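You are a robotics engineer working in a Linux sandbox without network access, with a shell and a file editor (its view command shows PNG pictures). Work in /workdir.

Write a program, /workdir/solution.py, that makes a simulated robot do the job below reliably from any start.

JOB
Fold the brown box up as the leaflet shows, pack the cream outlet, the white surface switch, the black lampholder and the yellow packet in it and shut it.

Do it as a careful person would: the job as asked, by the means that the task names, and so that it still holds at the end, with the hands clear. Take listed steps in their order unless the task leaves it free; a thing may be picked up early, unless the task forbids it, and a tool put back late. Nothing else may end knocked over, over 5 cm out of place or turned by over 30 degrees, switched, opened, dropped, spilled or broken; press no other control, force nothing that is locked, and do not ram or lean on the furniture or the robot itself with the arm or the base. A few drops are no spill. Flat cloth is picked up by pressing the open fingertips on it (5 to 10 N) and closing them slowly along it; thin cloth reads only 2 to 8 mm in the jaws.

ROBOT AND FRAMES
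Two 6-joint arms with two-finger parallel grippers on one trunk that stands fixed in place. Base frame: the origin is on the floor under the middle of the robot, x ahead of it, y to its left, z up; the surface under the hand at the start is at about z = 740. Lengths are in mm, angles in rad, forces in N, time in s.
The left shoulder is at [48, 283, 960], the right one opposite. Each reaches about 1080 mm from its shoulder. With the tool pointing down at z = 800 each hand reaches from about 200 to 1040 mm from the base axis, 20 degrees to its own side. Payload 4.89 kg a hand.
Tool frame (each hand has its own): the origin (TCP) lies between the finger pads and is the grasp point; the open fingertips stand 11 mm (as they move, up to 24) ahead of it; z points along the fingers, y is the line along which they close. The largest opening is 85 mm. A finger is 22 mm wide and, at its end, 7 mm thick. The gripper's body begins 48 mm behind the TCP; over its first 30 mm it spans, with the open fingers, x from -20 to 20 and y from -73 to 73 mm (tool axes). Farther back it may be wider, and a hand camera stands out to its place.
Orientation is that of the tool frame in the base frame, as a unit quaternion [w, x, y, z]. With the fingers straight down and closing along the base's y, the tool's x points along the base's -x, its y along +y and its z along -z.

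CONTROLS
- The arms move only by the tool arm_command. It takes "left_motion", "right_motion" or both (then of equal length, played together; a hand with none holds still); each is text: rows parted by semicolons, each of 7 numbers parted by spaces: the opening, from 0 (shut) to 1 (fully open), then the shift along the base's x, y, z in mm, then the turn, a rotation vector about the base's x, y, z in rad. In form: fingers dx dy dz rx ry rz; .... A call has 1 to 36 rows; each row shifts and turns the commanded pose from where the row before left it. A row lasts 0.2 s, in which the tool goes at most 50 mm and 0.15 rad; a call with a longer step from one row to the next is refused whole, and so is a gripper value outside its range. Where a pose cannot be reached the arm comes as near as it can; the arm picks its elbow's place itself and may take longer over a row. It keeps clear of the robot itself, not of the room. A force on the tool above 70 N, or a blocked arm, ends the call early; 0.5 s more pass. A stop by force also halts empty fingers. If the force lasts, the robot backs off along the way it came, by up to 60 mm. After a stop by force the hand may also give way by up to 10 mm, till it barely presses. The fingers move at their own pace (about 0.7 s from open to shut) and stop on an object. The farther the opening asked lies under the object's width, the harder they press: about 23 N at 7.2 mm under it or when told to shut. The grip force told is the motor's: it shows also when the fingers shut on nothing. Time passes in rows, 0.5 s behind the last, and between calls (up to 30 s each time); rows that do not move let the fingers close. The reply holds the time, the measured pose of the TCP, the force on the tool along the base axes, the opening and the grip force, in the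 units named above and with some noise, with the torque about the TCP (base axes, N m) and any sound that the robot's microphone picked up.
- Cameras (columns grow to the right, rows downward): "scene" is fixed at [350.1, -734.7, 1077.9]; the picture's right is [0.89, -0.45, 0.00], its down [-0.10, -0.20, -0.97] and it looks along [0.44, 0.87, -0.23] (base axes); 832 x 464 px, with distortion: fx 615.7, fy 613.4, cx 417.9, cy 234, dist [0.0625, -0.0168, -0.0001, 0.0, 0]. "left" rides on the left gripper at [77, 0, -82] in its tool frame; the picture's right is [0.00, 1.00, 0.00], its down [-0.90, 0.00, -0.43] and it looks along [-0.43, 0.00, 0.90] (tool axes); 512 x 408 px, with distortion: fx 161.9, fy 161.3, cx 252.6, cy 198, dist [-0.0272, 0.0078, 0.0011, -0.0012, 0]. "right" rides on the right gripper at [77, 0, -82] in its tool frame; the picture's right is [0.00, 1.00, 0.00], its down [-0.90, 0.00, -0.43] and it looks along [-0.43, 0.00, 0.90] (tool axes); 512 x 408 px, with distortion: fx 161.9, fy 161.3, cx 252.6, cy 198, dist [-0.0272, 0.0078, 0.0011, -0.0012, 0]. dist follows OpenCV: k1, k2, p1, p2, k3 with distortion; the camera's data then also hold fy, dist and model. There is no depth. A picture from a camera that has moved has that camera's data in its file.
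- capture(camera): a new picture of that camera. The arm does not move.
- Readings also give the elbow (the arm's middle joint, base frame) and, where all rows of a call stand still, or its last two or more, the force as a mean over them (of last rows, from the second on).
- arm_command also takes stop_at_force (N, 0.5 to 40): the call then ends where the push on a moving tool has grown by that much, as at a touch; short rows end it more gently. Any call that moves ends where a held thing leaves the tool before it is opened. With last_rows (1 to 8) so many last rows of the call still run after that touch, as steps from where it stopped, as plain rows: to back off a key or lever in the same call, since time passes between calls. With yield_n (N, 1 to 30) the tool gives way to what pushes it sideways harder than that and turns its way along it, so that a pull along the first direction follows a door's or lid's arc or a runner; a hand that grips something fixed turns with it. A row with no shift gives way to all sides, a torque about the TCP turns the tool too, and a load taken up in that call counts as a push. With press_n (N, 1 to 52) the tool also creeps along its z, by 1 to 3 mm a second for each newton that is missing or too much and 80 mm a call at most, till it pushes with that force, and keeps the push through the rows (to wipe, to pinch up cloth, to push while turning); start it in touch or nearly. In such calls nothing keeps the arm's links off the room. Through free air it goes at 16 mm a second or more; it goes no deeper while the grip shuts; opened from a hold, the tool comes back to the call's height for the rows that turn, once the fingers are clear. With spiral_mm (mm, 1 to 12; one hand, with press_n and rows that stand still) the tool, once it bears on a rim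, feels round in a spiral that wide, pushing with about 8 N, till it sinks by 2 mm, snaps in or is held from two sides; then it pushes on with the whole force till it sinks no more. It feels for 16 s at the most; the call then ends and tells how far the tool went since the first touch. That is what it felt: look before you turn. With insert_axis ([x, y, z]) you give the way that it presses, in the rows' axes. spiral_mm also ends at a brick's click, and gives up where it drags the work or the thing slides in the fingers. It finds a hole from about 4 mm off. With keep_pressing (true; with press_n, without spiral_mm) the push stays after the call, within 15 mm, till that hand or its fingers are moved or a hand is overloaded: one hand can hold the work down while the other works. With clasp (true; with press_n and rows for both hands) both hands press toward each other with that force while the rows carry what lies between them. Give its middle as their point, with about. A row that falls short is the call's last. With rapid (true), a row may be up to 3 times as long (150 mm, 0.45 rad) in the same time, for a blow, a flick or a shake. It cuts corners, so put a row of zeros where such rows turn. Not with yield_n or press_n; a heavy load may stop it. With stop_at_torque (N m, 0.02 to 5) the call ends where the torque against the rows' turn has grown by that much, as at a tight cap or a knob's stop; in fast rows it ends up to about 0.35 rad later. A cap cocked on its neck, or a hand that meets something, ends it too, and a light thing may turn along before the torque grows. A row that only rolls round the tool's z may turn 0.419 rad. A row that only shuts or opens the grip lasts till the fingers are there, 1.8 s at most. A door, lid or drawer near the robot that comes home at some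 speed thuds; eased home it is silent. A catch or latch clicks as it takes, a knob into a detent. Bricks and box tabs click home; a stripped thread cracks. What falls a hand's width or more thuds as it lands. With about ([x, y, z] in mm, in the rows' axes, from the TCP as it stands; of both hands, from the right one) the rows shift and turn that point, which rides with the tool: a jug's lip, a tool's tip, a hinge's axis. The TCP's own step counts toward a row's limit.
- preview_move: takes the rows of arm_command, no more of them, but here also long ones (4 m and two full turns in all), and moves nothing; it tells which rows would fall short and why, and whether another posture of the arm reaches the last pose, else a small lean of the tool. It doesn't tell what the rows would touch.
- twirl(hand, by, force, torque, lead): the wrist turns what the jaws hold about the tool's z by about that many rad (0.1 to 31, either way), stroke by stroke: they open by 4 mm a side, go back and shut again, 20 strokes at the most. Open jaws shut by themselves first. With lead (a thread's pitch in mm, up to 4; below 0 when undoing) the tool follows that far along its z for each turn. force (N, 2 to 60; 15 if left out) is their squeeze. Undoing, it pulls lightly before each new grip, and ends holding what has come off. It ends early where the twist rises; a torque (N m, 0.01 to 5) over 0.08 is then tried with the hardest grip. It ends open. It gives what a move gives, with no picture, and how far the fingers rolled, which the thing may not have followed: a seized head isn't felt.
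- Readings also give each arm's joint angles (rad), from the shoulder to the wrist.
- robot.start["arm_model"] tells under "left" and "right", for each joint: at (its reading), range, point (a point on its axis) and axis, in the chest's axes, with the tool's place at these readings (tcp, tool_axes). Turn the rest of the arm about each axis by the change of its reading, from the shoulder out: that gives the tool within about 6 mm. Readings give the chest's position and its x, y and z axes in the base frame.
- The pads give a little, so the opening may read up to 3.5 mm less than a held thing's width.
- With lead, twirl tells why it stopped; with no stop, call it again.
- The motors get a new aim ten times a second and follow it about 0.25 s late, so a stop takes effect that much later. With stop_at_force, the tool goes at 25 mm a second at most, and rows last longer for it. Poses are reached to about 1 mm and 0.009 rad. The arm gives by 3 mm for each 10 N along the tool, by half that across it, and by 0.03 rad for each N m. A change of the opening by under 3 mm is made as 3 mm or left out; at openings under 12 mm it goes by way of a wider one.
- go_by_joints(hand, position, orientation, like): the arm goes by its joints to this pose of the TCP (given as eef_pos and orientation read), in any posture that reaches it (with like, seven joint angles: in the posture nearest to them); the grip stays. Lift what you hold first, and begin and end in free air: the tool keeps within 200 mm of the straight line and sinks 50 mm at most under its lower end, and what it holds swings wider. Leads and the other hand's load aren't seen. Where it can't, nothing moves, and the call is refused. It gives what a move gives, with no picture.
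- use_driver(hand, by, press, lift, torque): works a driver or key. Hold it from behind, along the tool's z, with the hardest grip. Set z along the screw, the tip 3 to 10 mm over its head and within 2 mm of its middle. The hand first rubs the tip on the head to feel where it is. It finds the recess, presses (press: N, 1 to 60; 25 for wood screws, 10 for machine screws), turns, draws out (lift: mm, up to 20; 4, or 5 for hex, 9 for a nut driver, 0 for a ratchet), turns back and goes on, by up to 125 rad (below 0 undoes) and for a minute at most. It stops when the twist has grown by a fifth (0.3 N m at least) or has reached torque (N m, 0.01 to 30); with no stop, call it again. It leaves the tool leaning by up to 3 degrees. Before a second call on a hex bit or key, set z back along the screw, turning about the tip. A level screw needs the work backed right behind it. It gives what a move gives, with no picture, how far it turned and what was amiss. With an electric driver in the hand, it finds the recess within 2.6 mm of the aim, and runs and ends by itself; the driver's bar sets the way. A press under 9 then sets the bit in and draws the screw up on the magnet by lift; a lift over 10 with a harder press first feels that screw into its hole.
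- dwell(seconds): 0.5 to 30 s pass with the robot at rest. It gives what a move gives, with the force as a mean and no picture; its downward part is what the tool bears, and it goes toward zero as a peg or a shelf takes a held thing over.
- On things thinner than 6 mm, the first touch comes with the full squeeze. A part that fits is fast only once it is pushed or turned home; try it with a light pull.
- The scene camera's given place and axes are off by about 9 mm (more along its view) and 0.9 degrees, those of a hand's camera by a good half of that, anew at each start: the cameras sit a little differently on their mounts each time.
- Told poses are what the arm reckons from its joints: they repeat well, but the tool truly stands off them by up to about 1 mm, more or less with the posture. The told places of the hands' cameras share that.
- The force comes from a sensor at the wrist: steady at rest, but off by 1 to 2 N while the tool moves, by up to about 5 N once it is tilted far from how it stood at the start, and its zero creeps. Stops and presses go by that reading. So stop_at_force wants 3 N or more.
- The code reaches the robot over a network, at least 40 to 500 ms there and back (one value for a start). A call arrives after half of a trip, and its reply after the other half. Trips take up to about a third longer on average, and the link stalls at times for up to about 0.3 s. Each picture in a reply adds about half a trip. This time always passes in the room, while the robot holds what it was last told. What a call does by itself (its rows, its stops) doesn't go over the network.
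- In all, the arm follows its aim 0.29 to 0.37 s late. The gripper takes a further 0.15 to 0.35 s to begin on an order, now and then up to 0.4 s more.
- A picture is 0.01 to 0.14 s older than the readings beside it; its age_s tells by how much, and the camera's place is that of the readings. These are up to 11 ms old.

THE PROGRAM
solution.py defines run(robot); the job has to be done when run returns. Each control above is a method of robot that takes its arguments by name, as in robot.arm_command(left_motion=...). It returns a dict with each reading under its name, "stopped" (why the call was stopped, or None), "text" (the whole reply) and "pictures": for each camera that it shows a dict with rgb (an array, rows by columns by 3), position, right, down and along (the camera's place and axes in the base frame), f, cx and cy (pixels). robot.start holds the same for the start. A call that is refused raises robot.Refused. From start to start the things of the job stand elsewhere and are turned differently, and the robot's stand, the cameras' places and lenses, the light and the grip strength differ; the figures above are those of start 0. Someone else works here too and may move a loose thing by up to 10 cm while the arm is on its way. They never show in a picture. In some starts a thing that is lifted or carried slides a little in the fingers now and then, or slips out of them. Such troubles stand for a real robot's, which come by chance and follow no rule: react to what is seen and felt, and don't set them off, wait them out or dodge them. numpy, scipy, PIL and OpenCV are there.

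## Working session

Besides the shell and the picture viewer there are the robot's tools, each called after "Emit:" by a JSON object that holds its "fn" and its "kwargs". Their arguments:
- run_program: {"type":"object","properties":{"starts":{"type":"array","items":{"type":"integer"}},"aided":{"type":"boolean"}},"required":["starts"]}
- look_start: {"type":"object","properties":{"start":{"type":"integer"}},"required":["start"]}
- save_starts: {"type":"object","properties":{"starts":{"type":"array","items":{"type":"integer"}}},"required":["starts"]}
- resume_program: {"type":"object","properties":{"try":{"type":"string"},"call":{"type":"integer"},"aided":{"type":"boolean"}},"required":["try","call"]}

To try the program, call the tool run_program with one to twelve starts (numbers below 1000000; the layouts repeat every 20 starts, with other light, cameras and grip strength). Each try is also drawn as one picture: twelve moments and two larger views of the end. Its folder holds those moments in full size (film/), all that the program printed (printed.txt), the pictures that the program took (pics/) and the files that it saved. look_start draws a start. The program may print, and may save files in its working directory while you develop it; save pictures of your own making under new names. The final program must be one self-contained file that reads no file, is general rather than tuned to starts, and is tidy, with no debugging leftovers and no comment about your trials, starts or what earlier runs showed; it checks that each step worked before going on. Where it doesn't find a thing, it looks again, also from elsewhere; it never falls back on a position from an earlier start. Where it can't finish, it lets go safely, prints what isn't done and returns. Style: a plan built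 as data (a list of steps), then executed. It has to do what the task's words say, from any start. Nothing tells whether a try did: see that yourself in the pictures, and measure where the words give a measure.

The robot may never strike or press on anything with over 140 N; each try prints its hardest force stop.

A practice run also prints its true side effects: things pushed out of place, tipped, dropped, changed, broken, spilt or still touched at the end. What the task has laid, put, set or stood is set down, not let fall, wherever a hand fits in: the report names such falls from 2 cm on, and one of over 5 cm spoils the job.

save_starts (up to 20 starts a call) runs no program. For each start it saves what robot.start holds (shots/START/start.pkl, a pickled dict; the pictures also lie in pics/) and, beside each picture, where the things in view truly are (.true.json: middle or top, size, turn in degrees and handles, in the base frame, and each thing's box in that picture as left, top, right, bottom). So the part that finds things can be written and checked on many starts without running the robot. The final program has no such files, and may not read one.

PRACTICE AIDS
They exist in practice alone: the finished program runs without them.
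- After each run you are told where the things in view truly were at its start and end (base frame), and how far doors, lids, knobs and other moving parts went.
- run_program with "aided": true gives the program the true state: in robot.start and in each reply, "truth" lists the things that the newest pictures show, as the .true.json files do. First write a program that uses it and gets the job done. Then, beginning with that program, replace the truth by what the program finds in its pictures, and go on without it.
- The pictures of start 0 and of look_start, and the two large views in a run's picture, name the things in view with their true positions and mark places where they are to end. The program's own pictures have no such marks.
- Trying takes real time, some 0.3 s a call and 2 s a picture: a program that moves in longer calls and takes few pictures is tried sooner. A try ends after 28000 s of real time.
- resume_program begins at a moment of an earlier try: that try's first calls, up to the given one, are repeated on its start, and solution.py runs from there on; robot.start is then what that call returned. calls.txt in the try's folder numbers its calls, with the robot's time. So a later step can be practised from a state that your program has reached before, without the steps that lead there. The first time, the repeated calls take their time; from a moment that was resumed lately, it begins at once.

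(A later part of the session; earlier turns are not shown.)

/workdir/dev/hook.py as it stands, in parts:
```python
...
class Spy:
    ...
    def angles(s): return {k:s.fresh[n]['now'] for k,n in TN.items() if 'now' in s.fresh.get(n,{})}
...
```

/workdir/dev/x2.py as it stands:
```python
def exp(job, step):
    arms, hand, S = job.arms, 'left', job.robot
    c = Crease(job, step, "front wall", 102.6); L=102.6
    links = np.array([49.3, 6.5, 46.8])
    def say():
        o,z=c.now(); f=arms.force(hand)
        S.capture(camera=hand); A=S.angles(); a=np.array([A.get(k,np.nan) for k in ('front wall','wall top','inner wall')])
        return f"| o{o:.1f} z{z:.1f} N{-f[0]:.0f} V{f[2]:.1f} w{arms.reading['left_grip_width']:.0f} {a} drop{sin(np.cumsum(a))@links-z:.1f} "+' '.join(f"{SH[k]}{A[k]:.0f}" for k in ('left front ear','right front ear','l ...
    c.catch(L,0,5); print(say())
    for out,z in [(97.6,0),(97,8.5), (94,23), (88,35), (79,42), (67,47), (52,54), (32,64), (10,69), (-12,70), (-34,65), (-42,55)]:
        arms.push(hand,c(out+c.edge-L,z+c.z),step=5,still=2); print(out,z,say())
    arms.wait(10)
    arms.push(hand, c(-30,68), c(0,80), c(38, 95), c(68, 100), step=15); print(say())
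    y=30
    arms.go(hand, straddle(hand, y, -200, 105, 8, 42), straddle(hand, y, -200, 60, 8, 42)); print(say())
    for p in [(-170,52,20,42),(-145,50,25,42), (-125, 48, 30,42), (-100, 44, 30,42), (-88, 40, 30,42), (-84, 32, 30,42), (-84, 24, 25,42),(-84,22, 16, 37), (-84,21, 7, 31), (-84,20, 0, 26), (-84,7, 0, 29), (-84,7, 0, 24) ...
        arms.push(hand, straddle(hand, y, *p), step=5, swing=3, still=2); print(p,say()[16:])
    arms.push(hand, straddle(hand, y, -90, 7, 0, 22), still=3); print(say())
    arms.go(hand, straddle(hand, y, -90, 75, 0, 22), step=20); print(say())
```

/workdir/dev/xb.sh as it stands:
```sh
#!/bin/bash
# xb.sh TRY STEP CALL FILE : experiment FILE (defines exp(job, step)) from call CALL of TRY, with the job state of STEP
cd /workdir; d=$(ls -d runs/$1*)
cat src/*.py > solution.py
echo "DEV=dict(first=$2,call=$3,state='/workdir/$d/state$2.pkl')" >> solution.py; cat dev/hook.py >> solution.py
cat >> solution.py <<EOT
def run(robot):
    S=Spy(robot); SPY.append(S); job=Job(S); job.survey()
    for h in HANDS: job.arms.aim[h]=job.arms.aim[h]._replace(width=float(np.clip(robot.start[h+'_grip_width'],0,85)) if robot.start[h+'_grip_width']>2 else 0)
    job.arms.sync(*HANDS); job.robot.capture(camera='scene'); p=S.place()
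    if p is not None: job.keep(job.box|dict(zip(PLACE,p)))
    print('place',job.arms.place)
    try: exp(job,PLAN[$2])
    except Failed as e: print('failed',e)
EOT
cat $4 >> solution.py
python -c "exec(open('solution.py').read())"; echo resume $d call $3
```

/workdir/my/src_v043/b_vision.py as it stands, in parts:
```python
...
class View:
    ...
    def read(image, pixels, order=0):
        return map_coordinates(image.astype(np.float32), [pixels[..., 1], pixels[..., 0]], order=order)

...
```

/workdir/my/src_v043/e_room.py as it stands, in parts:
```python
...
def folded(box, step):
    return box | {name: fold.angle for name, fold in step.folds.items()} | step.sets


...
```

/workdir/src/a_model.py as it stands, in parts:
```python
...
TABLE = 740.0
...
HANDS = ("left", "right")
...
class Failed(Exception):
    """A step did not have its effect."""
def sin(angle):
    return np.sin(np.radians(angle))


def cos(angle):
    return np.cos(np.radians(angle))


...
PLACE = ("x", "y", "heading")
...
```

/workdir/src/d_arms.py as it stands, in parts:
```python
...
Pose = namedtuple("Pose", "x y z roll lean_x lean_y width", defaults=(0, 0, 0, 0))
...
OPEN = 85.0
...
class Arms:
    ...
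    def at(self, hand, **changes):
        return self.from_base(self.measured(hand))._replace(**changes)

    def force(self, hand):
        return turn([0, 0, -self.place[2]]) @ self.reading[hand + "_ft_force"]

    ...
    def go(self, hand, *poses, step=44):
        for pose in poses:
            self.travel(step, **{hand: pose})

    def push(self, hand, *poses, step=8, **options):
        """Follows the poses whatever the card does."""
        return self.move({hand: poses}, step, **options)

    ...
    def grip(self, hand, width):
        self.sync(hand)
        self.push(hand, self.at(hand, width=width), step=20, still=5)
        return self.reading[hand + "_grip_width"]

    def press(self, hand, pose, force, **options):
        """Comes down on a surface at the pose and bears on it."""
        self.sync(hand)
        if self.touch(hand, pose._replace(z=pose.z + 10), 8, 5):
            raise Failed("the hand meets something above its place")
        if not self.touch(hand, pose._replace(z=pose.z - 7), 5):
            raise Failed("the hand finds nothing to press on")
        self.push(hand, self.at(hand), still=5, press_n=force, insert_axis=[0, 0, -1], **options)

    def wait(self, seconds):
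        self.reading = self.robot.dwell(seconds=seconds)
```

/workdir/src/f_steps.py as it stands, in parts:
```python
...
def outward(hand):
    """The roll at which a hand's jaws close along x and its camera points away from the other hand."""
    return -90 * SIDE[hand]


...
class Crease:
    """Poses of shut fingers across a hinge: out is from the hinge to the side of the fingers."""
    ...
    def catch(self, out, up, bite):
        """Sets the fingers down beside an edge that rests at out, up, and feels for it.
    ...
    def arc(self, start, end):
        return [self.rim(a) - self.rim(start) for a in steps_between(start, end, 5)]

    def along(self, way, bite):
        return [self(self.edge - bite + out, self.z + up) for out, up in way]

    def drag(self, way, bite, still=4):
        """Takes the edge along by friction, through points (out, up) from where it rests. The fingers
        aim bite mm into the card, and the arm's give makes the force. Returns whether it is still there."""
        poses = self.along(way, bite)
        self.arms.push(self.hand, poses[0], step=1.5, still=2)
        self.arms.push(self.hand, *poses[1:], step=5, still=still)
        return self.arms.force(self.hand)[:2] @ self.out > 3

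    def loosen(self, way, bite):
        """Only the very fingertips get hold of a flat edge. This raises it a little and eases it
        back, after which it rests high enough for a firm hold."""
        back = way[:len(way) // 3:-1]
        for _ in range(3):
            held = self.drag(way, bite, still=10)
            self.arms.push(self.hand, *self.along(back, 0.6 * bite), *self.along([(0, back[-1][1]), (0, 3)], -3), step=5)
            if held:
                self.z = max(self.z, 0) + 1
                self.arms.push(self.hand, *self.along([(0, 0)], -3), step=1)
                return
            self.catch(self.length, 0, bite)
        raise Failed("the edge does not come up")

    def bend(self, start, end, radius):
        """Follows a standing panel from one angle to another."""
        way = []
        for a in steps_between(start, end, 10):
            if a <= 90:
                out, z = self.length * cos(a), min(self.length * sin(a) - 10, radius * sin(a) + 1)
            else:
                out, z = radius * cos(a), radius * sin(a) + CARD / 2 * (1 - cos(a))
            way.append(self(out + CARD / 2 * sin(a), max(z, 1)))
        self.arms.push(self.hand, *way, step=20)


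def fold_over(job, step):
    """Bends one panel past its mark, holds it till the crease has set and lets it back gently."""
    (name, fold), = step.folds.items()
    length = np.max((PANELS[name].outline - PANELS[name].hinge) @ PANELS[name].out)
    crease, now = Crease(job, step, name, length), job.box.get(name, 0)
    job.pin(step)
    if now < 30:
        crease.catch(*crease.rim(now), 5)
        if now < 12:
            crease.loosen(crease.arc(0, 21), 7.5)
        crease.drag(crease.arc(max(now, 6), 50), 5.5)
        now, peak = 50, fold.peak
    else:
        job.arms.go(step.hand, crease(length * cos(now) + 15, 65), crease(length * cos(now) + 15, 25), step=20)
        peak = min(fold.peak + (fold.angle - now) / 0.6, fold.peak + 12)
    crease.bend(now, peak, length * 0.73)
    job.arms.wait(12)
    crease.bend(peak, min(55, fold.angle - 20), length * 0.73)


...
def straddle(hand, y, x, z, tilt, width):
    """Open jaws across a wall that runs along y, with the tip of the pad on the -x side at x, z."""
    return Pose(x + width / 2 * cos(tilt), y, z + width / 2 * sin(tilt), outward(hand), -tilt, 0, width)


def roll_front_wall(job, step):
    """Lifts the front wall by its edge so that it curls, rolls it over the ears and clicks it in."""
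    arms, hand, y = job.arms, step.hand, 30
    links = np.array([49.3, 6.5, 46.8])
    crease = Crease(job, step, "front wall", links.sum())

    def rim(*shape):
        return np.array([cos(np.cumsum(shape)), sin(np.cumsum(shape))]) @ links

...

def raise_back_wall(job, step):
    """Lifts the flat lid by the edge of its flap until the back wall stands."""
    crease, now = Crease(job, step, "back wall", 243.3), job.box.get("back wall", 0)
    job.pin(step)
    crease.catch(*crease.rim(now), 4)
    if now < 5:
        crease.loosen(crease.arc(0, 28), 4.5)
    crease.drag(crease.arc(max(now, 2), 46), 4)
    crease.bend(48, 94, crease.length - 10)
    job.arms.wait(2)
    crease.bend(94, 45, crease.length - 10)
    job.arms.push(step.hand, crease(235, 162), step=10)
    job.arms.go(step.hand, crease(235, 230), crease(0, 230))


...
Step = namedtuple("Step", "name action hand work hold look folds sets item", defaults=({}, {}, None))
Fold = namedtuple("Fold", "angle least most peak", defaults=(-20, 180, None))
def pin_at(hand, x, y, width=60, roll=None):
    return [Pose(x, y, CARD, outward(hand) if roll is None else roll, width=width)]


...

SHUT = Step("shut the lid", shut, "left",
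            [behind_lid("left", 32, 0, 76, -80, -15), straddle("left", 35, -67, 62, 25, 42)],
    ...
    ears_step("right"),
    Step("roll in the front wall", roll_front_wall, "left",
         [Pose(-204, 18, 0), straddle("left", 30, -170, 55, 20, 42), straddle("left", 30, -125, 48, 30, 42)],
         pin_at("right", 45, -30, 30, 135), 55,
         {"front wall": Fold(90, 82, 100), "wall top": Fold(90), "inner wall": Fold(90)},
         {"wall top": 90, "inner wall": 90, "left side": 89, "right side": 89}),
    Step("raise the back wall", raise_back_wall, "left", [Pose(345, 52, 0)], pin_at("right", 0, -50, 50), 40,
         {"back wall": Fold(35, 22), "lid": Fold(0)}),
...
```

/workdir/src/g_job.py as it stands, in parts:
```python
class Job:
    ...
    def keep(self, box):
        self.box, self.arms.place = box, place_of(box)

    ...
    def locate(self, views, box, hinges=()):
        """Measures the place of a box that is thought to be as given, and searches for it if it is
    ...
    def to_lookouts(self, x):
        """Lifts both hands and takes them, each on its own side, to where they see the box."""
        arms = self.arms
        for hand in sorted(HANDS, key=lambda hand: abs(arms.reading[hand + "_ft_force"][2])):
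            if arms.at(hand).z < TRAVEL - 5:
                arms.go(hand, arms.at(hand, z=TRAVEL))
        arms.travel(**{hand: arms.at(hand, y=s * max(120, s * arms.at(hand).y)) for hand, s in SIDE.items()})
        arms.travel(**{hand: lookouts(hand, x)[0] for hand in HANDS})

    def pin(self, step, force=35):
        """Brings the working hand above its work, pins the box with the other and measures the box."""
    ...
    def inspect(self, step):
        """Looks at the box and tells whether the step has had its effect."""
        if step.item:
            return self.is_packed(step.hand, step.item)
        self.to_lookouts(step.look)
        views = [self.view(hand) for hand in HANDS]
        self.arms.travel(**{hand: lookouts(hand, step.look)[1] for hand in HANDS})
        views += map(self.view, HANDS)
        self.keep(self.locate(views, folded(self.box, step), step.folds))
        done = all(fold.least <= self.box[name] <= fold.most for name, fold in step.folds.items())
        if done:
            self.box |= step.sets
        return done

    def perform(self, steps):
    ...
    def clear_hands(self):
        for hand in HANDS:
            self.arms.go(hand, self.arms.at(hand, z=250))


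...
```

Emit:
{"fn": "resume_program", "kwargs": {"try": "046_start16", "call": 202, "aided": true}}

```text
start 16: the program ran to its end; ended at 499 s after 72 calls; force stops 0; side effects: set box is still touched; picture: runs/054_start16/film.png
truly, at the start (base frame, mm): brown box middle [526.0, 266.0, 741.0], turned -98.0 degrees; cream outlet middle [453.0, -52.0, 765.0], turned 86.0 degrees; brown box inside top [528.0, 266.0, 743.0], turned -98.0 degrees; white surface switch middle [459.0, 39.0, 763.0], turned 86.0 degrees; black lampholder middle [557.0, -60.0, 766.0], turned 86.0 degrees; yellow packet middle [564.0, 32.0, 761.0], turned 86.0 degrees; card box leaflet middle [753.0, -126.0, 873.0], turned -96.0 degrees; brown box left side middle [543.0, 381.0, 741.0], turned to 0.0 degrees (shut 90.0, open 0.0); small black board middle [506.0, -11.0, 745.0], turned 86.0 degrees; brown box left back ear middle [647.0, 365.0, 741.0], turned to 0.0 degrees (shut 90.0, open 0.0); brown box left front ear middle [436.0, 396.0, 741.0], turned to -0.0 degrees (shut 90.0, open 0.0); brown box back wall middle [631.0, 251.0, 741.0], turned to -0.0 degrees (shut 90.0, open 0.0); brown box left lid wing middle [749.0, 340.0, 741.0], turned to 0.0 degrees (shut 90.0, open 0.0); white face plate middle [590.0, -445.0, 757.0], turned -90.0 degrees; brown box front wall middle [421.0, 281.0, 741.0], turned to -0.0 degrees (shut 90.0, open 0.0); blue work t-shirt middle [823.0, 574.0, 790.0], its own corners (two of the hem, then the upper outer ends) [[922.0, 531.0, 746.0], [890.0, 549.0, 745.0], [921.0, 614.0, 774.0], [920.0, 599.0, 748.0]], the middle of its top edge [765.0, 596.0, 822.0], 12% lying open
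truly, at the end (base frame, mm): brown box middle [538.0, 226.0, 741.0], turned -82.0 degrees; cream outlet middle [453.0, -52.0, 765.0], turned 86.0 degrees; brown box inside top [540.0, 226.0, 743.0], turned -82.0 degrees; white surface switch middle [459.0, 39.0, 763.0], turned 86.0 degrees; black lampholder middle [557.0, -60.0, 766.0], turned 86.0 degrees; yellow packet middle [564.0, 32.0, 761.0], turned 86.0 degrees; brown box right back ear middle [626.0, 169.0, 771.0], turned to 87.9 degrees (shut 90.0, open 0.0); brown box back wall middle [643.0, 241.0, 741.0], turned to 0.0 degrees (shut 90.0, open 0.0); brown box left front ear middle [449.0, 281.0, 771.0], turned to 86.5 degrees (shut 90.0, open 0.0); brown box right side middle [552.0, 131.0, 766.0], turned to 79.1 degrees (shut 90.0, open 0.0); brown box front wall middle [433.0, 211.0, 742.0], turned to 0.8 degrees (shut 90.0, open 0.0); brown box left back ear middle [607.0, 305.0, 770.0], turned to 86.8 degrees (shut 90.0, open 0.0); brown box wall top middle [405.0, 207.0, 742.0], turned to -0.5 degrees (shut 90.0, open 0.0); brown box right front ear middle [469.0, 148.0, 771.0], turned to 87.4 degrees (shut 90.0, open 0.0); brown box inner wall middle [378.0, 203.0, 742.0], turned to -0.4 degrees (shut 90.0, open 0.0); brown box left side middle [524.0, 321.0, 766.0], turned to 80.2 degrees (shut 90.0, open 0.0)
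truly, parts that move: brown box left side turns from 90 (shut) to 0 (open) degrees: 0 at the start, 0 to 80.2 on the way, 80.2 at the end; brown box left back ear turns from 90 (shut) to 0 (open) degrees: 0 at the start, 0 to 86.9 on the way, 86.8 at the end; brown box left front ear turns from 90 (shut) to 0 (open) degrees: -0 at the start, -0 to 87.6 on the way, 86.5 at the end; brown box back wall turns from 90 (shut) to 0 (open) degrees: -0 at the start, -0 to -0 on the way, 0 at the end; brown box left lid wing turns from 90 (shut) to 0 (open) degrees: 0 at the start, 0 to 0 on the way, 0 at the end; brown box front wall turns from 90 (shut) to 0 (open) degrees: -0 at the start, -0 to 3.5 on the way, 0.8 at the end; brown box right back ear turns from 90 (shut) to 0 (open) degrees: 87.9 at the start, 87.9 to 87.9 on the way, 87.9 at the end; brown box inner wall turns from 90 (shut) to 0 (open) degrees: -0 at the start, -0.4 to 8.5 on the way, -0.4 at the end
place [535.  223.6   8. ]
| o101.4 z-0.1 N16 V6.5 w0 [ 0. -0. -0.] drop0.1 Lf88 Rf87 Ls80 Rs79
97.6 0 | o100.9 z-0.2 N17 V7.1 w0 [ 0. -0. -0.] drop0.2 Lf88 Rf87 Ls80 Rs79
97 8.5 | o99.6 z6.1 N13 V-0.5 w0 [2.4 1.3 1. ] drop0.2 Lf88 Rf87 Ls80 Rs79
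94 23 | o96.3 z21.0 N14 V1.4 w0 [3.5 8.8 8.5] drop0.0 Lf88 Rf87 Ls80 Rs79
88 35 | o85.0 z33.8 N1 V-0.4 w0 [ 0.8 -0.5 -0.4] drop-33.2 Lf88 Rf87 Ls80 Rs79
79 42 | o75.9 z40.7 N1 V0.2 w0 [ 0.8 -0.5 -0.4] drop-40.1 Lf88 Rf87 Ls80 Rs79
67 47 | o64.1 z46.2 N0 V0.2 w0 [ 0.8 -0.5 -0.4] drop-45.6 Lf88 Rf87 Ls80 Rs79
52 54 | o49.1 z53.6 N1 V0.0 w0 [ 0.8 -0.5 -0.4] drop-53.0 Lf88 Rf87 Ls80 Rs79
32 64 | o28.7 z63.4 N0 V0.1 w0 [ 0.8 -0.5 -0.4] drop-62.8 Lf88 Rf87 Ls80 Rs79
10 69 | o6.3 z67.8 N-0 V0.2 w0 [ 0.8 -0.5 -0.4] drop-67.2 Lf88 Rf87 Ls80 Rs79
-12 70 | o-16.0 z69.4 N0 V-0.6 w0 [ 0.8 -0.5 -0.4] drop-68.8 Lf88 Rf87 Ls80 Rs79
-34 65 | o-38.0 z64.0 N1 V0.2 w0 [ 0.8 -0.5 -0.4] drop-63.4 Lf88 Rf87 Ls80 Rs79
-42 55 | o-45.8 z54.6 N0 V0.2 w0 [ 0.8 -0.5 -0.4] drop-54.0 Lf88 Rf87 Ls80 Rs79
| o65.4 z99.1 N-0 V-0.5 w0 [ 0.8 -0.5 -0.4] drop-98.5 Lf88 Rf87 Ls80 Rs79
| o86.2 z62.1 N0 V0.0 w42 [ 0.8 -0.5 -0.4] drop-61.5 Lf88 Rf87 Ls80 Rs79
(-170, 52, 20, 42)  V-0.7 w42 [ 0.8 -0.5 -0.4] drop-58.6 Lf88 Rf87 Ls80 Rs79
(-145, 50, 25, 42)  V-0.4 w42 [ 0.8 -0.5 -0.4] drop-57.5 Lf88 Rf87 Ls80 Rs79
(-125, 48, 30, 42) 0 V-0.5 w42 [ 0.8 -0.5 -0.4] drop-57.0 Lf88 Rf87 Ls80 Rs79
(-100, 44, 30, 42) 0 V-0.3 w42 [ 0.8 -0.5 -0.4] drop-53.4 Lf88 Rf87 Ls80 Rs79
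(-88, 40, 30, 42) 0 V-0.9 w42 [ 0.8 -0.5 -0.4] drop-49.1 Lf88 Rf87 Ls80 Rs79
(-84, 32, 30, 42) -1 V-0.5 w42 [ 0.8 -0.5 -0.4] drop-41.0 Lf88 Rf87 Ls80 Rs79
(-84, 24, 25, 42) 0 V-0.2 w42 [ 0.8 -0.5 -0.4] drop-32.1 Lf88 Rf87 Ls80 Rs79
(-84, 22, 16, 37) -1 V-0.6 w37 [ 0.8 -0.5 -0.4] drop-26.0 Lf88 Rf87 Ls80 Rs79
(-84, 21, 7, 31) 0 V-0.4 w31 [ 0.8 -0.5 -0.4] drop-21.8 Lf88 Rf87 Ls80 Rs79
(-84, 20, 0, 26) 0 V-0.3 w26 [ 0.8 -0.5 -0.4] drop-19.0 Lf88 Rf87 Ls80 Rs79
(-84, 7, 0, 29)  V-0.7 w29 [ 0.8 -0.5 -0.4] drop-5.8 Lf88 Rf87 Ls80 Rs79
(-84, 7, 0, 24) 0 V-0.2 w24 [ 0.8 -0.5 -0.4] drop-5.8 Lf88 Rf87 Ls80 Rs79
(-84, 7, 0, 18) 0 V-0.1 w18 [ 0.8 -0.5 -0.4] drop-5.8 Lf88 Rf87 Ls80 Rs79
(-84, 7, 0, 12) 0 V0.0 w12 [ 0.8 -0.5 -0.4] drop-6.2 Lf88 Rf87 Ls80 Rs79
(-84, 7, 0, 6)  V0.0 w7 [ 0.8 -0.5 -0.4] drop-5.9 Lf86 Rf87 Ls80 Rs79
| o-13.7 z7.0 N-0 V-0.5 w22 [ 0.8 -0.5 -0.4] drop-6.4 Lf86 Rf87 Ls80 Rs79
| o-13.9 z74.6 N0 V-0.6 w22 [ 0.8 -0.5 -0.4] drop-74.0 Lf86 Rf87 Ls80 Rs79
```

```bash
cd /workdir && python - <<'EOF'
s=open('dev/x2.py').read()
s=s.replace("""    for out,z in [(97.6,0),""","""    c.drag([(0,0),(-0.4,8.5),(-1.8,17)],4,still=10); print('up',say())
    arms.push(hand,*c.along([(-0.4,8.5)],1.5),*c.along([(0,4)],0),*c.along([(0,4)],-3),step=3); print('rel',say())
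    arms.push(hand,*c.along([(0,0.5)],-3),step=1); c.z+=0.5
    arms.push(hand,*c.along([(0,0)],5),step=1.5)
    for out,z in [(97.6,0),""")
s=s.replace("print(out,z,say())","print(out,z,say())\n        if S.angles().get('wall top',9)<1 and z>20: return")
open('dev/x2.py','w').write(s)
EOF
dev/xb.sh 046 4 202 dev/x2.py
```

```text
resume runs/046_start16 call 202
```

Emit:
{"fn": "resume_program", "kwargs": {"try": "046_start16", "call": 202, "aided": true}}

```text
start 16: the program ran to its end; ended at 512 s after 80 calls; force stops 0; side effects: set box is still touched; picture: runs/055_start16/film.png
truly, at the start (base frame, mm): brown box middle [526.0, 266.0, 741.0], turned -98.0 degrees; cream outlet middle [453.0, -52.0, 765.0], turned 86.0 degrees; brown box inside top [528.0, 266.0, 743.0], turned -98.0 degrees; white surface switch middle [459.0, 39.0, 763.0], turned 86.0 degrees; black lampholder middle [557.0, -60.0, 766.0], turned 86.0 degrees; yellow packet middle [564.0, 32.0, 761.0], turned 86.0 degrees; card box leaflet middle [753.0, -126.0, 873.0], turned -96.0 degrees; brown box left side middle [543.0, 381.0, 741.0], turned to 0.0 degrees (shut 90.0, open 0.0); small black board middle [506.0, -11.0, 745.0], turned 86.0 degrees; brown box left back ear middle [647.0, 365.0, 741.0], turned to 0.0 degrees (shut 90.0, open 0.0); brown box left front ear middle [436.0, 396.0, 741.0], turned to -0.0 degrees (shut 90.0, open 0.0); brown box back wall middle [631.0, 251.0, 741.0], turned to -0.0 degrees (shut 90.0, open 0.0); brown box left lid wing middle [749.0, 340.0, 741.0], turned to 0.0 degrees (shut 90.0, open 0.0); white face plate middle [590.0, -445.0, 757.0], turned -90.0 degrees; brown box front wall middle [421.0,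 281.0, 741.0], turned to -0.0 degrees (shut 90.0, open 0.0); blue work t-shirt middle [823.0, 574.0, 790.0], its own corners (two of the hem, then the upper outer ends) [[922.0, 531.0, 746.0], [890.0, 549.0, 745.0], [921.0, 614.0, 774.0], [920.0, 599.0, 748.0]], the middle of its top edge [765.0, 596.0, 822.0], 12% lying open
truly, at the end (base frame, mm): brown box middle [537.0, 226.0, 741.0], turned -81.0 degrees; cream outlet middle [453.0, -52.0, 765.0], turned 86.0 degrees; brown box inside top [539.0, 226.0, 743.0], turned -81.0 degrees; white surface switch middle [459.0, 39.0, 763.0], turned 86.0 degrees; black lampholder middle [557.0, -60.0, 766.0], turned 86.0 degrees; yellow packet middle [564.0, 32.0, 761.0], turned 86.0 degrees; brown box right back ear middle [625.0, 174.0, 767.0], turned to 87.9 degrees (shut 90.0, open 0.0); brown box wall top middle [459.0, 215.0, 791.0], turned to 78.3 degrees (shut 90.0, open 0.0); brown box back wall middle [642.0, 242.0, 742.0], turned to 0.0 degrees (shut 90.0, open 0.0); brown box right side middle [551.0, 135.0, 766.0], turned to 88.6 degrees (shut 90.0, open 0.0); brown box inner wall middle [463.0, 215.0, 768.0], turned to 100.7 degrees (shut 90.0, open 0.0); brown box front wall middle [456.0, 214.0, 766.0], turned to 89.5 degrees (shut 90.0, open 0.0); brown box left front ear middle [450.0, 277.0, 767.0], turned to 89.6 degrees (shut 90.0, open 0.0); brown box left back ear middle [606.0, 302.0, 767.0], turned to 86.8 degrees (shut 90.0, open 0.0); brown box right front ear middle [469.0, 152.0, 767.0], turned to 89.6 degrees (shut 90.0, open 0.0); brown box left side middle [523.0, 317.0, 766.0], turned to 88.6 degrees (shut 90.0, open 0.0)
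truly, parts that move: brown box left side turns from 90 (shut) to 0 (open) degrees: 0 at the start, 0 to 90.5 on the way, 88.6 at the end; brown box left back ear turns from 90 (shut) to 0 (open) degrees: 0 at the start, 0 to 86.9 on the way, 86.8 at the end; brown box left front ear turns from 90 (shut) to 0 (open) degrees: -0 at the start, -0 to 110.3 on the way, 89.6 at the end; brown box back wall turns from 90 (shut) to 0 (open) degrees: -0 at the start, -0 to -0 on the way, 0 at the end; brown box left lid wing turns from 90 (shut) to 0 (open) degrees: 0 at the start, 0 to 0 on the way, 0 at the end; brown box front wall turns from 90 (shut) to 0 (open) degrees: -0 at the start, -0 to 91.7 on the way, 89.5 at the end; brown box right back ear turns from 90 (shut) to 0 (open) degrees: 87.9 at the start, 87.9 to 87.9 on the way, 87.9 at the end; brown box inner wall turns from 90 (shut) to 0 (open) degrees: -0 at the start, -0 to 107.5 on the way, 100.7 at the end
Rs79
up | o98.9 z14.6 N11 V0.3 w0 [3.6 4.9 4.4] drop-0.1 Lf88 Rf87 Ls80 Rs79
rel | o102.6 z3.2 N-0 V-0.9 w0 [0.8 1.2 1.3] drop0.4 Lf88 Rf87 Ls80 Rs79
97.6 0 | o99.8 z-0.2 N13 V6.3 w0 [0.7 1.2 1.3] drop3.6 Lf88 Rf87 Ls80 Rs79
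97 8.5 | o98.7 z6.3 N10 V0.2 w0 [3.6 2.3 1.8] drop3.7 Lf88 Rf87 Ls80 Rs79
94 23 | o95.3 z21.6 N12 V1.3 w0 [5.7 9.1 8.4] drop3.4 Lf88 Rf87 Ls80 Rs79
88 35 | o89.2 z33.7 N11 V2.4 w0 [ 8.1 14.4 13.6] drop3.3 Lf88 Rf87 Ls80 Rs79
79 42 | o77.8 z41.2 N6 V2.3 w0 [ 3.7 35.9 15.6] drop4.6 Lf88 Rf87 Ls80 Rs79
67 47 | o65.6 z46.5 N5 V1.9 w0 [ 8.1 47.  15.3] drop9.9 Lf88 Rf87 Ls80 Rs79
52 54 | o50.8 z52.9 N3 V0.3 w0 [12.1 58.9 15.2] drop10.3 Lf88 Rf87 Ls80 Rs79
32 64 | o29.7 z63.0 N4 V0.3 w0 [25.6 67.9 15.1] drop9.1 Lf88 Rf87 Ls80 Rs79
10 69 | o7.5 z68.7 N3 V1.4 w0 [42.7 73.5 13.3] drop6.7 Lf88 Rf87 Ls80 Rs79
-12 70 | o-15.3 z70.1 N3 V2.0 w0 [61.8 73.5 11.7] drop3.4 Lf88 Rf87 Ls80 Rs79
-34 65 | o-37.5 z65.7 N2 V1.8 w0 [81.3 70.  10.9] drop0.5 Lf98 Rf100 Ls80 Rs80
-42 55 | o-46.8 z57.1 N-1 V5.8 w0 [89.8 71.  13.7] drop-1.2 Lf110 Rf113 Ls84 Rs84
| o65.6 z99.7 N0 V0.4 w0 [50.9 40.8  4.5] drop-8.4 Lf88 Rf88 Ls80 Rs79
| o86.9 z63.4 N-0 V0.3 w42 [50.9 40.8  4.5] drop27.9 Lf88 Rf88 Ls80 Rs79
(-170, 52, 20, 42)  V-0.4 w42 [50.9 40.8  4.5] drop32.2 Lf88 Rf88 Ls80 Rs79
(-145, 50, 25, 42)  V-0.3 w42 [56.1 41.2  4.5] drop34.4 Lf88 Rf88 Ls80 Rs79
(-125, 48, 30, 42)  V0.1 w42 [68.2 45.6  4.5] drop34.2 Lf88 Rf88 Ls80 Rs79
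(-100, 44, 30, 42) 1 V-0.1 w42 [87.  51.1  5.4] drop26.4 Lf92 Rf95 Ls81 Rs79
(-88, 40, 30, 42) 2 V3.4 w43 [91.7 52.2 10.4] drop20.7 Lf100 Rf102 Ls82 Rs80
(-84, 32, 30, 42) 2 V8.9 w44 [91.4 60.9 18.6] drop13.0 Lf101 Rf104 Ls84 Rs83
(-84, 24, 25, 42) -0 V9.9 w44 [90.9 82.9 22.2] drop-0.4 Lf100 Rf102 Ls90 Rs90
(-84, 22, 16, 37) -0 V5.0 w38 [90.6 98.1 23.3] drop-5.8 Lf93 Rf93 Ls90 Rs90
(-84, 21, 7, 31) -2 V4.9 w32 [90.5 98.4 39.2] drop-12.1 Lf91 Rf91 Ls90 Rs90
(-84, 20, 0, 26) -4 V4.2 w26 [90.3 98.3 52.8] drop-15.2 Lf90 Rf90 Ls90 Rs90
(-84, 7, 0, 29) 2 V2.7 w30 [90.  97.9 58.7] drop-3.2 Lf90 Rf90 Ls90 Rs90
(-84, 7, 0, 24) 10 V0.8 w26 [88.7 96.8 62.3] drop-3.7 Lf90 Rf90 Ls90 Rs90
(-84, 7, 0, 18) 12 V0.3 w22 [88.6 87.1 76.3] drop-3.6 Lf90 Rf90 Ls90 Rs90
(-84, 7, 0, 12) 11 V4.0 w15 [89.2 72.9 99.3] drop-4.3 Lf90 Rf90 Ls88 Rs88
(-84, 7, 0, 6) 14 V4.4 w9 [ 89.8  72.7 107.5] drop-4.7 Lf90 Rf90 Ls88 Rs88
| o-12.7 z7.0 N0 V0.4 w22 [ 89.5  78.1 100.9] drop-3.1 Lf90 Rf90 Ls89 Rs89
| o-13.9 z75.2 N1 V-0.3 w22 [ 89.5  78.3 100.7] drop-71.4 Lf90 Rf90 Ls89 Rs89
```

```bash
cd /workdir
python - <<'EOF'
p='src/f_steps.py'; s=open(p).read()
a=s.index('    def loosen(self'); b=s.index('    def bend(self')
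s=s[:a]+'''    def loosen(self, way, bite, rest):
        """Only the very fingertips get hold of a flat edge. This raises it a little and eases it
        back to the height rest, where it stays and can be held firmly."""
        outs, ups = np.transpose(way)
        back = [self.along([(np.interp(up, ups, outs), up)], share * bite)[0]
                for up, share in zip(np.linspace(ups[-1], rest, 5), (1, 0.7, 0.45, 0.2, 0))]
        for _ in range(3):
            held = self.drag(way, bite, still=10)
            self.arms.push(self.hand, *back, *self.along([(0, rest), (0, 3)], -3), step=4)
            if held:
                self.z += 0.5
                self.arms.push(self.hand, *self.along([(0, 0)], -3), step=1)
                return
            self.catch(self.length, 0, bite)
        raise Failed("the edge does not come up")

'''+s[b:]
s=s.replace("crease.loosen(crease.arc(0, 21), 7.5)","crease.loosen(crease.arc(0, 21), 7.5, 9)")
s=s.replace("crease.loosen(crease.arc(0, 28), 4.5)","crease.loosen(crease.arc(0, 18), 4.5, 14)")
a=s.index('def roll_front_wall'); b=s.index('def raise_back_wall')
s=s[:a]+'''def raise_front_wall(job, step):
    """Lifts the front wall by the edge of its inner wall, on a way that curls the inner wall over."""
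    wall, top = (job.box.get(name, 0) for name in ("front wall", "wall top"))
    out, up = 49.3 * cos(wall) + 53.3 * cos(wall + top), 49.3 * sin(wall) + 53.3 * sin(wall + top)
    crease = Crease(job, step, "front wall", 102.6)
    job.pin(step)
    crease.catch(out, up, 4)
    if up < 6:
        crease.loosen([(0, 0), (-0.4, 8.5), (-1.8, 17)], 4, 4)
    curl = [(102, 8.5), (99, 23), (93, 35), (84, 42), (72, 47), (57, 54), (37, 63), (15, 68), (-7, 69), (-28, 65)]
    crease.drag([(0, 0)] + [(x - out, z - crease.z) for x, z in curl if x < out - 0.5 and z > crease.z], 5)
    job.arms.wait(10)
    job.arms.push(step.hand, crease(0, 80), crease(38, 95), crease(68, 100), step=15)


def roll_in_inner_wall(job, step):
    """One finger stands the front wall up while the other rolls the inner wall over the ears. The
    jaws then pinch both walls together, and a push from above clicks the tabs in."""
    arms, hand = job.arms, step.hand

    def jaws(x, z, tilt, width=42):
        return straddle(hand, 30, x, z, tilt, width)

    if not is_folded(job.box, FRONT_WALL):
        raise_front_wall(job, FRONT_WALL)
    else:
        job.pin(step)
    arms.go(hand, jaws(-190, 110, 10), jaws(-190, 58, 10))
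    arms.push(hand, jaws(-170, 52, 20), jaws(-145, 50, 25), jaws(-125, 48, 30), jaws(-100, 44, 30),
              jaws(-88, 40, 30), jaws(-84, 32, 30), jaws(-84, 24, 25), step=5, swing=3, still=2)
    for z, tilt, width in [(22, 16, 37), (21, 7, 31), (20, 0, 26), (7, 0, 29), (7, 0, 24), (7, 0, 18), (7, 0, 12), (7, 0, 6)]:
        arms.push(hand, jaws(-84, z, tilt, width), step=5, swing=3, still=2)
        if arms.reading[hand + "_grip_width"] > width + 8:
            raise Failed("the inner wall jams in the jaws")
    arms.push(hand, jaws(-90, 7, 0, 22), still=3)
    top = Pose(-78, 30, 52, outward(hand), width=0)
    arms.go(hand, jaws(-90, 115, 0, 22), top._replace(z=115), step=25)
    arms.press(hand, top, 30)


'''+s[b:]
a=s.index('    Step("roll in the front wall"'); b=s.index('    Step("raise the back wall"')
s=s[:a]+'''    FRONT_WALL,
    Step("roll in the inner wall", roll_in_inner_wall, "left",
         [straddle("left", 30, -190, 58, 10, 42), straddle("left", 30, -125, 48, 30, 42)], FRONT_WALL.hold, 55,
         {"front wall": Fold(90, 82, 100), "wall top": Fold(180)}, {"wall top": 90, "inner wall": 90, "left side": 89, "right side": 89}),
'''+s[b:]
s=s.replace('''SHUT = Step(''','''FRONT_WALL = Step("raise the front wall", raise_front_wall, "left", [Pose(-199, 18, 0)],
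                  pin_at("right", 45, -30, 30, 135), 55, {"front wall": Fold(48, 33), "wall top": Fold(45, 32)})

SHUT = Step(''')
open(p,'w').write(s)
EOF
cat src/b_vision.py
```

```text
# ----------------------------------------------------------------------------------------- seeing

class View:
    """A hand camera's picture. Colours are taken relative to the green table top, which cancels
    the light and the camera's cast. mount is that camera's correction: shift, turn and zoom."""

    def __init__(self, hand, picture, mount):
        self.hand, self.picture, self.mount = hand, picture, mount
        self.eye = np.array(picture["position"], float)
        self.axes = np.array([picture["right"], picture["down"], picture["along"]], float).T
        self.size = picture["rgb"].shape[:2]
        rgb = cv2.GaussianBlur(picture["rgb"].astype(np.float32), (0, 0), 0.7) + 4
        rgb /= self.table_colour(rgb)
        self.light = np.log(rgb[..., 1])
        self.red = np.log(rgb[..., 0]) - self.light
        self.blue = np.log(rgb[..., 2]) - self.light
        self.warm = rgb @ np.float32([0.7, 0.4, -1.1])
        self.table = (self.red < 0.05) & (abs(self.blue + 0.02) < 0.09) & (self.light > -1.0)
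        self.card = (self.red > 0.19) & (self.red < 0.5) & (self.blue < -0.09) & (self.blue > -1.15 * self.red)
        self.bare = self.table | (self.blue > 0.05) & (self.light > -0.7)
        self.dark = (self.light < 0) & ~self.table & ~self.card
        self.cover = np.where(self.card, 1.0, -1.0 * (self.table | (self.light > -0.3)))

    @staticmethod
    def table_colour(rgb):
        log = np.log(rgb[::2, ::2].reshape(-1, 3))
        log = log[log[:, 1] > np.log(55)]
        green = log[:, 1] - 0.75 * log[:, 0] - 0.25 * log[:, 2]
        return np.exp(np.median(log[green > np.percentile(green, 97) - 0.05], 0))

    def camera(self, mount):
        mount = self.mount if mount is None else mount
        focus = np.array([self.picture["f"], self.picture["fy"]]) * (1 + mount[6] / 100)
        return self.eye + self.axes @ mount[:3], self.axes @ turn(mount[3:6]), focus

    def project(self, points, mount=None):
        eye, axes, focus = self.camera(mount)
        local = (points - eye) @ axes
        x, y = (np.clip(local[..., i] / np.maximum(local[..., 2], 5), -8, 8) for i in (0, 1))
        k1, k2, p1, p2, k3 = self.picture["dist"]
        r2 = np.minimum(x * x + y * y, 4.5)
        k = 1 + r2 * (k1 + r2 * (k2 + r2 * k3))
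        bent = np.stack([x * k + 2 * p1 * x * y + p2 * (r2 + 2 * x * x),
                         y * k + 2 * p2 * x * y + p1 * (r2 + 2 * y * y)], -1)
        return bent * focus + (self.picture["cx"], self.picture["cy"])

    def back_project(self, pixels, z):
        eye, axes, focus = self.camera(None)
        matrix = np.array([[focus[0], 0, self.picture["cx"]], [0, focus[1], self.picture["cy"]], [0, 0, 1]])
        rays = cv2.undistortPoints(np.array(pixels, float).reshape(-1, 1, 2), matrix,
                                   np.array(self.picture["dist"], float))[:, 0]
        rays = at_height(rays, 1) @ axes.T
        return eye[:2] + rays[:, :2] * (z - eye[2]) / np.minimum(rays[:, 2:], -0.05)

    @staticmethod
    def read(image, pixels, order=0):
        return map_coordinates(image.astype(np.float32), [pixels[..., 1], pixels[..., 0]], order=order)

    def silhouette(self, box):
        mask = np.zeros(self.size, np.uint8)
        frames = panel_frames(box)
        for name, panel in PANELS.items():
            corners = panel.outline
            ends = np.roll(corners, -1, 0)
            outline = np.linspace(corners, ends, 8, endpoint=False, axis=1).reshape(-1, 2)
            for z in (0, CARD / 2, CARD):
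                pixels = self.project(on_panel(frames[name], outline, z))
                cv2.fillPoly(mask, [np.round(pixels * 8).astype(np.int32)], 1, shift=3)
        return mask

    def find_edges(self, box, reach):
        """Where the box's outline shows against table or floor, within reach pixels of where it is due."""
        frames, mask = panel_frames(box), self.silhouette(box)
        steps = np.arange(-reach - 4, reach + 4.1, 0.5)
        found = []
        for name, (points, normals) in EDGES.items():
            low, high, ahead, along = (self.project(on_panel(frames[name], xy, z)) for xy, z in [
                (points, 0), (points, CARD), (points + normals, 0), (points + normals[:, ::-1] * (1, -1), 0)])
            across = (along - low)[:, ::-1] * (1, -1)
            scale = np.linalg.norm(across, axis=1) + 1e-9
            across /= scale[:, None]
            facing = np.sum((ahead - low) * across, 1)
            across *= np.sign(facing)[:, None]
            upper = np.sum((high - low) * across, 1) > 0
            due = np.where(upper[:, None], high, low)
            line = due[:, None] + across[:, None] * steps[:, None]
            good = (abs(facing) > 0.12 * scale) & (scale > 0.2)
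            good &= (self.read(mask, due + 2.5 * across) + self.read(mask, due + 5 * across)) == 0
            good &= np.all((line[:, [0, -1]] > 1) & (line[:, [0, -1]] < np.array(self.size[::-1]) - 2), (1, 2))
            warm, card, bare = self.read(self.warm, line, 1), self.read(self.card, line), self.read(self.bare, line)
            for i in np.flatnonzero(good):
                fall = (warm[i, 5:-11] - warm[i, 11:-5]) * card[i, 3:-13] * bare[i, 15:-1]
                k = 8 + np.argmax(fall / (1 + 0.03 * abs(steps[8:-8])))
                if fall[k - 8] > 0.07:
                    slope = np.maximum(warm[i, k - 5:k + 4] - warm[i, k - 3:k + 6], 0) ** 2
                    edge = due[i] + across[i] * (slope @ steps[k - 4:k + 5] / slope.sum())
                    found.append((name, [*points[i], CARD * upper[i], *edge, *across[i]]))
        return {name: np.array([row for n, row in found if n == name]) for name in {n for n, _ in found}}


def fit_box(views, box, spread, reaches=(9, 4, 2), calibrate=False):
    """Fits the entries of box named in spread (each with its expected error) to the outlines in the
    views, and with calibrate the cameras' mounts too. Returns the box, each entry's remaining error
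    and the number of outline points that agree."""
    names = list(spread)
    mounts = {view.hand: view.mount for view in views} if calibrate else {}
    start = np.concatenate([[box.get(name, 0) for name in names], [0], *mounts.values()])
    prior = np.concatenate([list(spread.values()), [0.3], *[[8, 8, 12, 1, 1, 1, 0.5]] * len(mounts)])

    def unpack(x):
        return {**box, **dict(zip(names, x))}, dict(zip(mounts, x[len(names) + 1:].reshape(-1, 7)))

    def misfit(x):
        trial, trial_mounts = unpack(x)
        frames = panel_frames(trial)
        errors = [(x - start) / prior * 0.6]
        for view, seen, rows in edges:
            points = np.vstack([on_panel(frames[name], r[:, :2], r[:, 2]) for name, r in seen.items()])
            pixels = view.project(points, trial_mounts.get(view.hand))
            off = np.sum((rows[:, 3:5] - pixels) * rows[:, 5:], 1) - x[len(names)]
            errors.append(np.sign(off) * soft * np.sqrt(np.log1p((off / soft) ** 2)))
        return np.concatenate(errors)

    x = start
    for reach in reaches:
        edges = [(view, view.find_edges(unpack(x)[0], reach)) for view in views]
        edges = [(view, seen, np.vstack(list(seen.values()))) for view, seen in edges if seen]
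        soft = reach / 3
        result = least_squares(misfit, x, x_scale=prior, max_nfev=15)
        x = result.x
        for hand, mount in unpack(x)[1].items():
            mounts[hand][:] = mount
    error = np.sqrt(np.diag(np.linalg.inv(result.jac.T @ result.jac + np.diag(1e-3 / prior ** 2))))
    return unpack(x)[0], dict(zip(names, error)), int(np.sum(abs(result.fun[len(x):]) < 0.75))


def search(views, pattern, colour, start, shift, swing):
    """The place, within shift and swing of start, where colour(view) is high at the pattern's first
    points and low at its second. Returns the match (2 is perfect) and the place."""
    best = np.array(start, float)
    for step, blur in ((20, 4), (7, 2), (3, 1)):
        shifts, swings = (np.arange(-np.ceil(r / s), np.ceil(r / s) + 1) * s
                          for r, s in ((shift, step), (swing, step / 2.5)))
        places = best + grid(shifts, shifts, swings)
        score = np.zeros(len(places))
        for view in views:
            image = cv2.GaussianBlur(colour(view).astype(np.float32), (0, 0), blur)
            for points, sign in zip(pattern, (1, -1)):
                points = points[::step // 7 + 1]
                pixels = view.project(at_height(lay(points[:, :2], places[:, None]), points[:, 2]))
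                score += sign * view.read(image, pixels).mean(1)
        best, shift, swing = places[np.argmax(score)], step, step / 2.5
    return score.max() / len(views), best


def search_box(views, box, starts, shift, swing):
    pattern = box_points(box)
    found = [search(views, pattern, lambda view: view.cover, start, shift, swing) for start in starts]
    x, y, heading = max(found, key=lambda match: match[0])[1]
    return {**box, "x": x, "y": y, "heading": wrap(heading)}


def best_angles(views, box, names):
    """The box with the named hinges set so that its silhouette holds most card and least else.
    Between shapes that look alike, the one nearest to the given box wins."""
    def merit(shape):
        cover = sum(view.cover[view.silhouette(shape) > 0].sum() for view in views)
        return cover - 2 * sum(abs(shape[name] - box[name]) for name in names)

    choices = [[box[name], *range(0, 101, 10 * len(names))] for name in names]
    return max(({**box, **dict(zip(names, angles))} for angles in grid(*choices)), key=merit)


def conflict(views, box):
    """The share of the box's silhouette that shows bare table."""
    masks = [cv2.erode(view.silhouette(box), np.ones((3, 3), np.uint8)) > 0 for view in views]
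    table, card = (sum(getattr(view, name)[mask].sum() for view, mask in zip(views, masks))
                   for name in ("table", "card"))
    return (table + 1) / (table + card + 1)


def find_board(views):
    """The place of the dark board that the things lie on."""
    points = grid(np.arange(-110, 111, 10), np.arange(-125, 126, 10))
    beyond = np.max(abs(points) - BOARD, 1)
    pattern = [at_height(points[(beyond > low) & (beyond < high)], TABLE + BOARD_TOP)
               for low, high in ((-20, -2), (2, 20))]
    return search(views, pattern, lambda view: 1.0 * view.dark - view.table - view.card,
                  (600, -130, 0), 260, 90)
```

```bash
cd /workdir && python - <<'EOF'
p='src/f_steps.py'; s=open(p).read()
s=s.replace('''def raise_front_wall(job, step):
    """Lifts the front wall by the edge of its inner wall, on a way that curls the inner wall over."""
    wall, top = (job.box.get(name, 0) for name in ("front wall", "wall top"))
''','''def front_angles(box):
    """The front wall's angle, and that between it and the inner wall."""
    return box.get("front wall", 0), box.get("wall top", 0) + box.get("inner wall", 0)


def raise_front_wall(job, step):
    """Lifts the front wall by the edge of its inner wall, on a way that curls the inner wall over."""
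    wall, top = front_angles(job.box)
''')
s=s.replace("    if not is_folded(job.box, FRONT_WALL):\n","    if min(front_angles(job.box)) < 32:\n")
s=s.replace('''{"front wall": Fold(90, 82, 100), "wall top": Fold(180)}, {"wall top": 90, "inner wall": 90, "left side": 89, "right side": 89}),''','''{"front wall": Fold(90, 82, 100), "wall top": Fold(90), "inner wall": Fold(90)},
         {"wall top": 90, "inner wall": 90, "left side": 89, "right side": 89}),''')
open(p,'w').write(s)
p='src/g_job.py'; s=open(p).read()
s=s.replace('''        self.keep(self.locate(views, folded(self.box, step), step.folds))
        done = all(fold.least <= self.box[name] <= fold.most for name, fold in step.folds.items())
        if done:
            self.box |= step.sets
        return done
''','''        seen = self.locate(views, folded(self.box, step), step.folds)
        done = all(fold.least <= seen[name] <= fold.most for name, fold in step.folds.items())
        self.keep(seen | step.sets if done else self.box | {name: seen[name] for name in (*PLACE, *step.folds)})
        return done
''')
s=s.replace('''        for hand in sorted(HANDS, key=lambda hand: abs(arms.reading[hand + "_ft_force"][2])):
''','''        for hand in sorted(HANDS, key=lambda hand: abs(arms.force(hand)[2])):
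            arms.let_go(hand)
''')
s=s.replace('''        for hand in HANDS:
            self.arms.go(hand, self.arms.at(hand, z=250))''','''        for hand in HANDS:
            self.arms.let_go(hand)
            self.arms.go(hand, self.arms.at(hand, z=250))''')
open(p,'w').write(s)
p='src/d_arms.py'; s=open(p).read()
s=s.replace('''    def press(self, hand''','''    def let_go(self, hand):
        """Opens the jaws if they are shut on something."""
        width = self.reading[hand + "_grip_width"]
        if width > self.aim[hand].width + 1.2 and self.reading[hand + "_grasp_force"] > 5:
            self.grip(hand, min(width + 14, OPEN))

    def press(self, hand''')
open(p,'w').write(s)
EOF
grep -rh "grasp_force" runs/025*/printed.txt | head -3; dev/build.sh res 046 4 11; python dev/t5.py 2>&1 | tail -22
```

```text
resume runs/046_start16 call 173
0 (470.0, 760.0) [719. 238.  -8.]: 32 27 |2:[589. 222.   0.] n6 legs1(26) 26 26 26 26 26 26 |8:[573. 222.   0.] n1 legs1(10) 10 |9:[589. 222. -10.] n1 legs1(10) 12 8 12 12 12 12 12 12 8s
1 (270.0, 610.0) [487.  47.  -2.]: |0:[469.  87.  -5.] n4 legs1(8) 26 26 26 26 |4:[517. 103. -10.] n3 legs1(25) 27 27 27 |7:[389.  95.   0.] n4 legs3(-16) 22 21 26 26 |11:[477. 111. -15.] n6 legs1(35) 25 23 23 23 23 23 12s
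2 (420, 710) [623. 174.   4.]: 3 3 3 3 |4:[539. 166.  -5.] n13 legs1(10) 19 19 19 19 19 19 19 19 19 19 19 19 19 3s
3 (470, 810) [683. 255. -16.]: |0:[597. 271.   0.] n8 legs1(-32) 34 34 34 34 34 30 27 27 |8:[589. 223.  -5.] n1 legs1(14) 11 |9:[573. 207.   0.] n1 legs1(-3) 4 7 7 10 10 10 10 10 8s
4 (270.0, 660.0) [496. 105.  -3.]: 10 10 10 10 1 10 10 |7:[389. 137.   0.] n4 legs1(-21) 26 21 26 26 |11:[509. 177. -20.] n6 legs2(30) 30 25 25 25 25 25 4s
5 (370, 760) [547. 238.  -2.]: 13 13 13 13 4 |5:[505. 182.  10.] n5 legs1(15) 28 11 15 11 13 |10:[561. 278. -25.] n7 legs2(27) 13 21 13 13 13 13 13 5s
6 (320.0, 760.0) [572. 191.   7.]: 2 10 10 |3:[463. 175.  10.] n7 legs1(23) 8 36 12 18 32 19 15 |10:[455. 175.  25.] n2 legs1(10) 11 11 |12:[455. 175.   5.] n5 legs1(14) 26 26 26 26 26 7s
7 (320.0, 760.0) [503. 207.   9.]: |0:[559. 207.   5.] n7 legs1(1) 14 14 14 9 12 14 14 |7:[439. 119.  10.] n10 legs1(-16) 12 12 12 12 12 12 12 12 12 12 7s
8 (420, 660) [671. 130. -10.]: 7 7 |2:[539. 122.  -5.] n15 legs1(9) 19 16 19 19 19 19 17 19 19 19 19 19 19 19 19 4s
9 (420, 660) [683. 150. -30.]: |0:[531. 142.  -5.] n17 legs2(-28) 11 11 11 11 11 11 11 11 11 11 11 11 11 11 11 11 11 4s
10 (470, 760) [678. 210.   2.]: 14 24 24 6 |4:[597. 234.   0.] n4 legs1(18) 30 30 18 21 |8:[581. 186.   0.] n2 legs1(13) 13 11 |10:[581. 218.   0.] n7 legs1(17) 16 18 11 11 11 11 11 7s
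11 (420.0, 760.0) [685. 244. 120.]: |0:[547. 196.   0.] n17 legs4(6) 34 34 34 29 34 24 34 34 22 28 34 26 33 33 33 33 33 5s
12 (370, 610) [548.  36.  -1.]: |0:[489.  60.  -5.] n17 legs1(-1) 19 19 19 19 19 19 19 19 19 19 19 19 19 19 19 19 19 4s
13 (420, 810) [641. 284.  -7.]: 21 21 5 21 |4:[571. 244.   5.] n3 legs1(22) 32 27 30 1 |8:[539. 244.  -5.] n9 legs1(18) 17 17 17 17 19 19 19 19 19 6s
14 (270.0, 660.0) [462. 131. -12.]: 7 7 7 7 |4:[517. 139.  -5.] n3 legs2(5) 20 20 20 |7:[389.  99.   0.] n4 legs1(-17) 26 26 26 26 |11:[429.  51.  10.] n6 legs1(30) 22 17 17 17 17 17 7s
15 (470, 660) [674. 127. -27.]: |0:[573. 119.   0.] n17 legs2(-25) 10 10 10 10 10 10 10 10 10 10 10 10 10 10 10 10 10 5s
16 (270.0, 810.0) [526. 266.  -8.]: 6 7 |2:[461. 306. -10.] n2 legs1(12) 24 27 |4:[565. 242.   0.] n3 legs1(16) 15 14 16 |7:[389. 282.   0.] n4 legs2(-18) 19 21 26 26 |11:[549. 234.   0.] n1 legs1(40) 29 |12:[493. 250.   0.] n5 legs1(12) 14 14 14 14 14 13s
17 (370, 760) [594. 176.  13.]: 12 14 14 |3:[521. 168.  10.] n4 legs1(17) 29 29 29 25 |7:[489. 240.   0.] n4 legs1(2) 24 21 26 26 |11:[537. 232. -10.] n6 legs1(31) 27 24 24 24 24 24 7s
18 (370, 710) [560. 146.  -5.]: 0 0 0 0 |4:[497. 130.   5.] n13 legs1(7) 27 27 27 27 27 27 27 27 24 24 24 24 24 3s
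19 (420.0, 710.0) [603. 178. 108.]: |0:[539. 162.  -5.] n17 legs3(4) 19 19 19 19 19 19 19 19 19 19 19 19 19 19 19 19 19 5s
```

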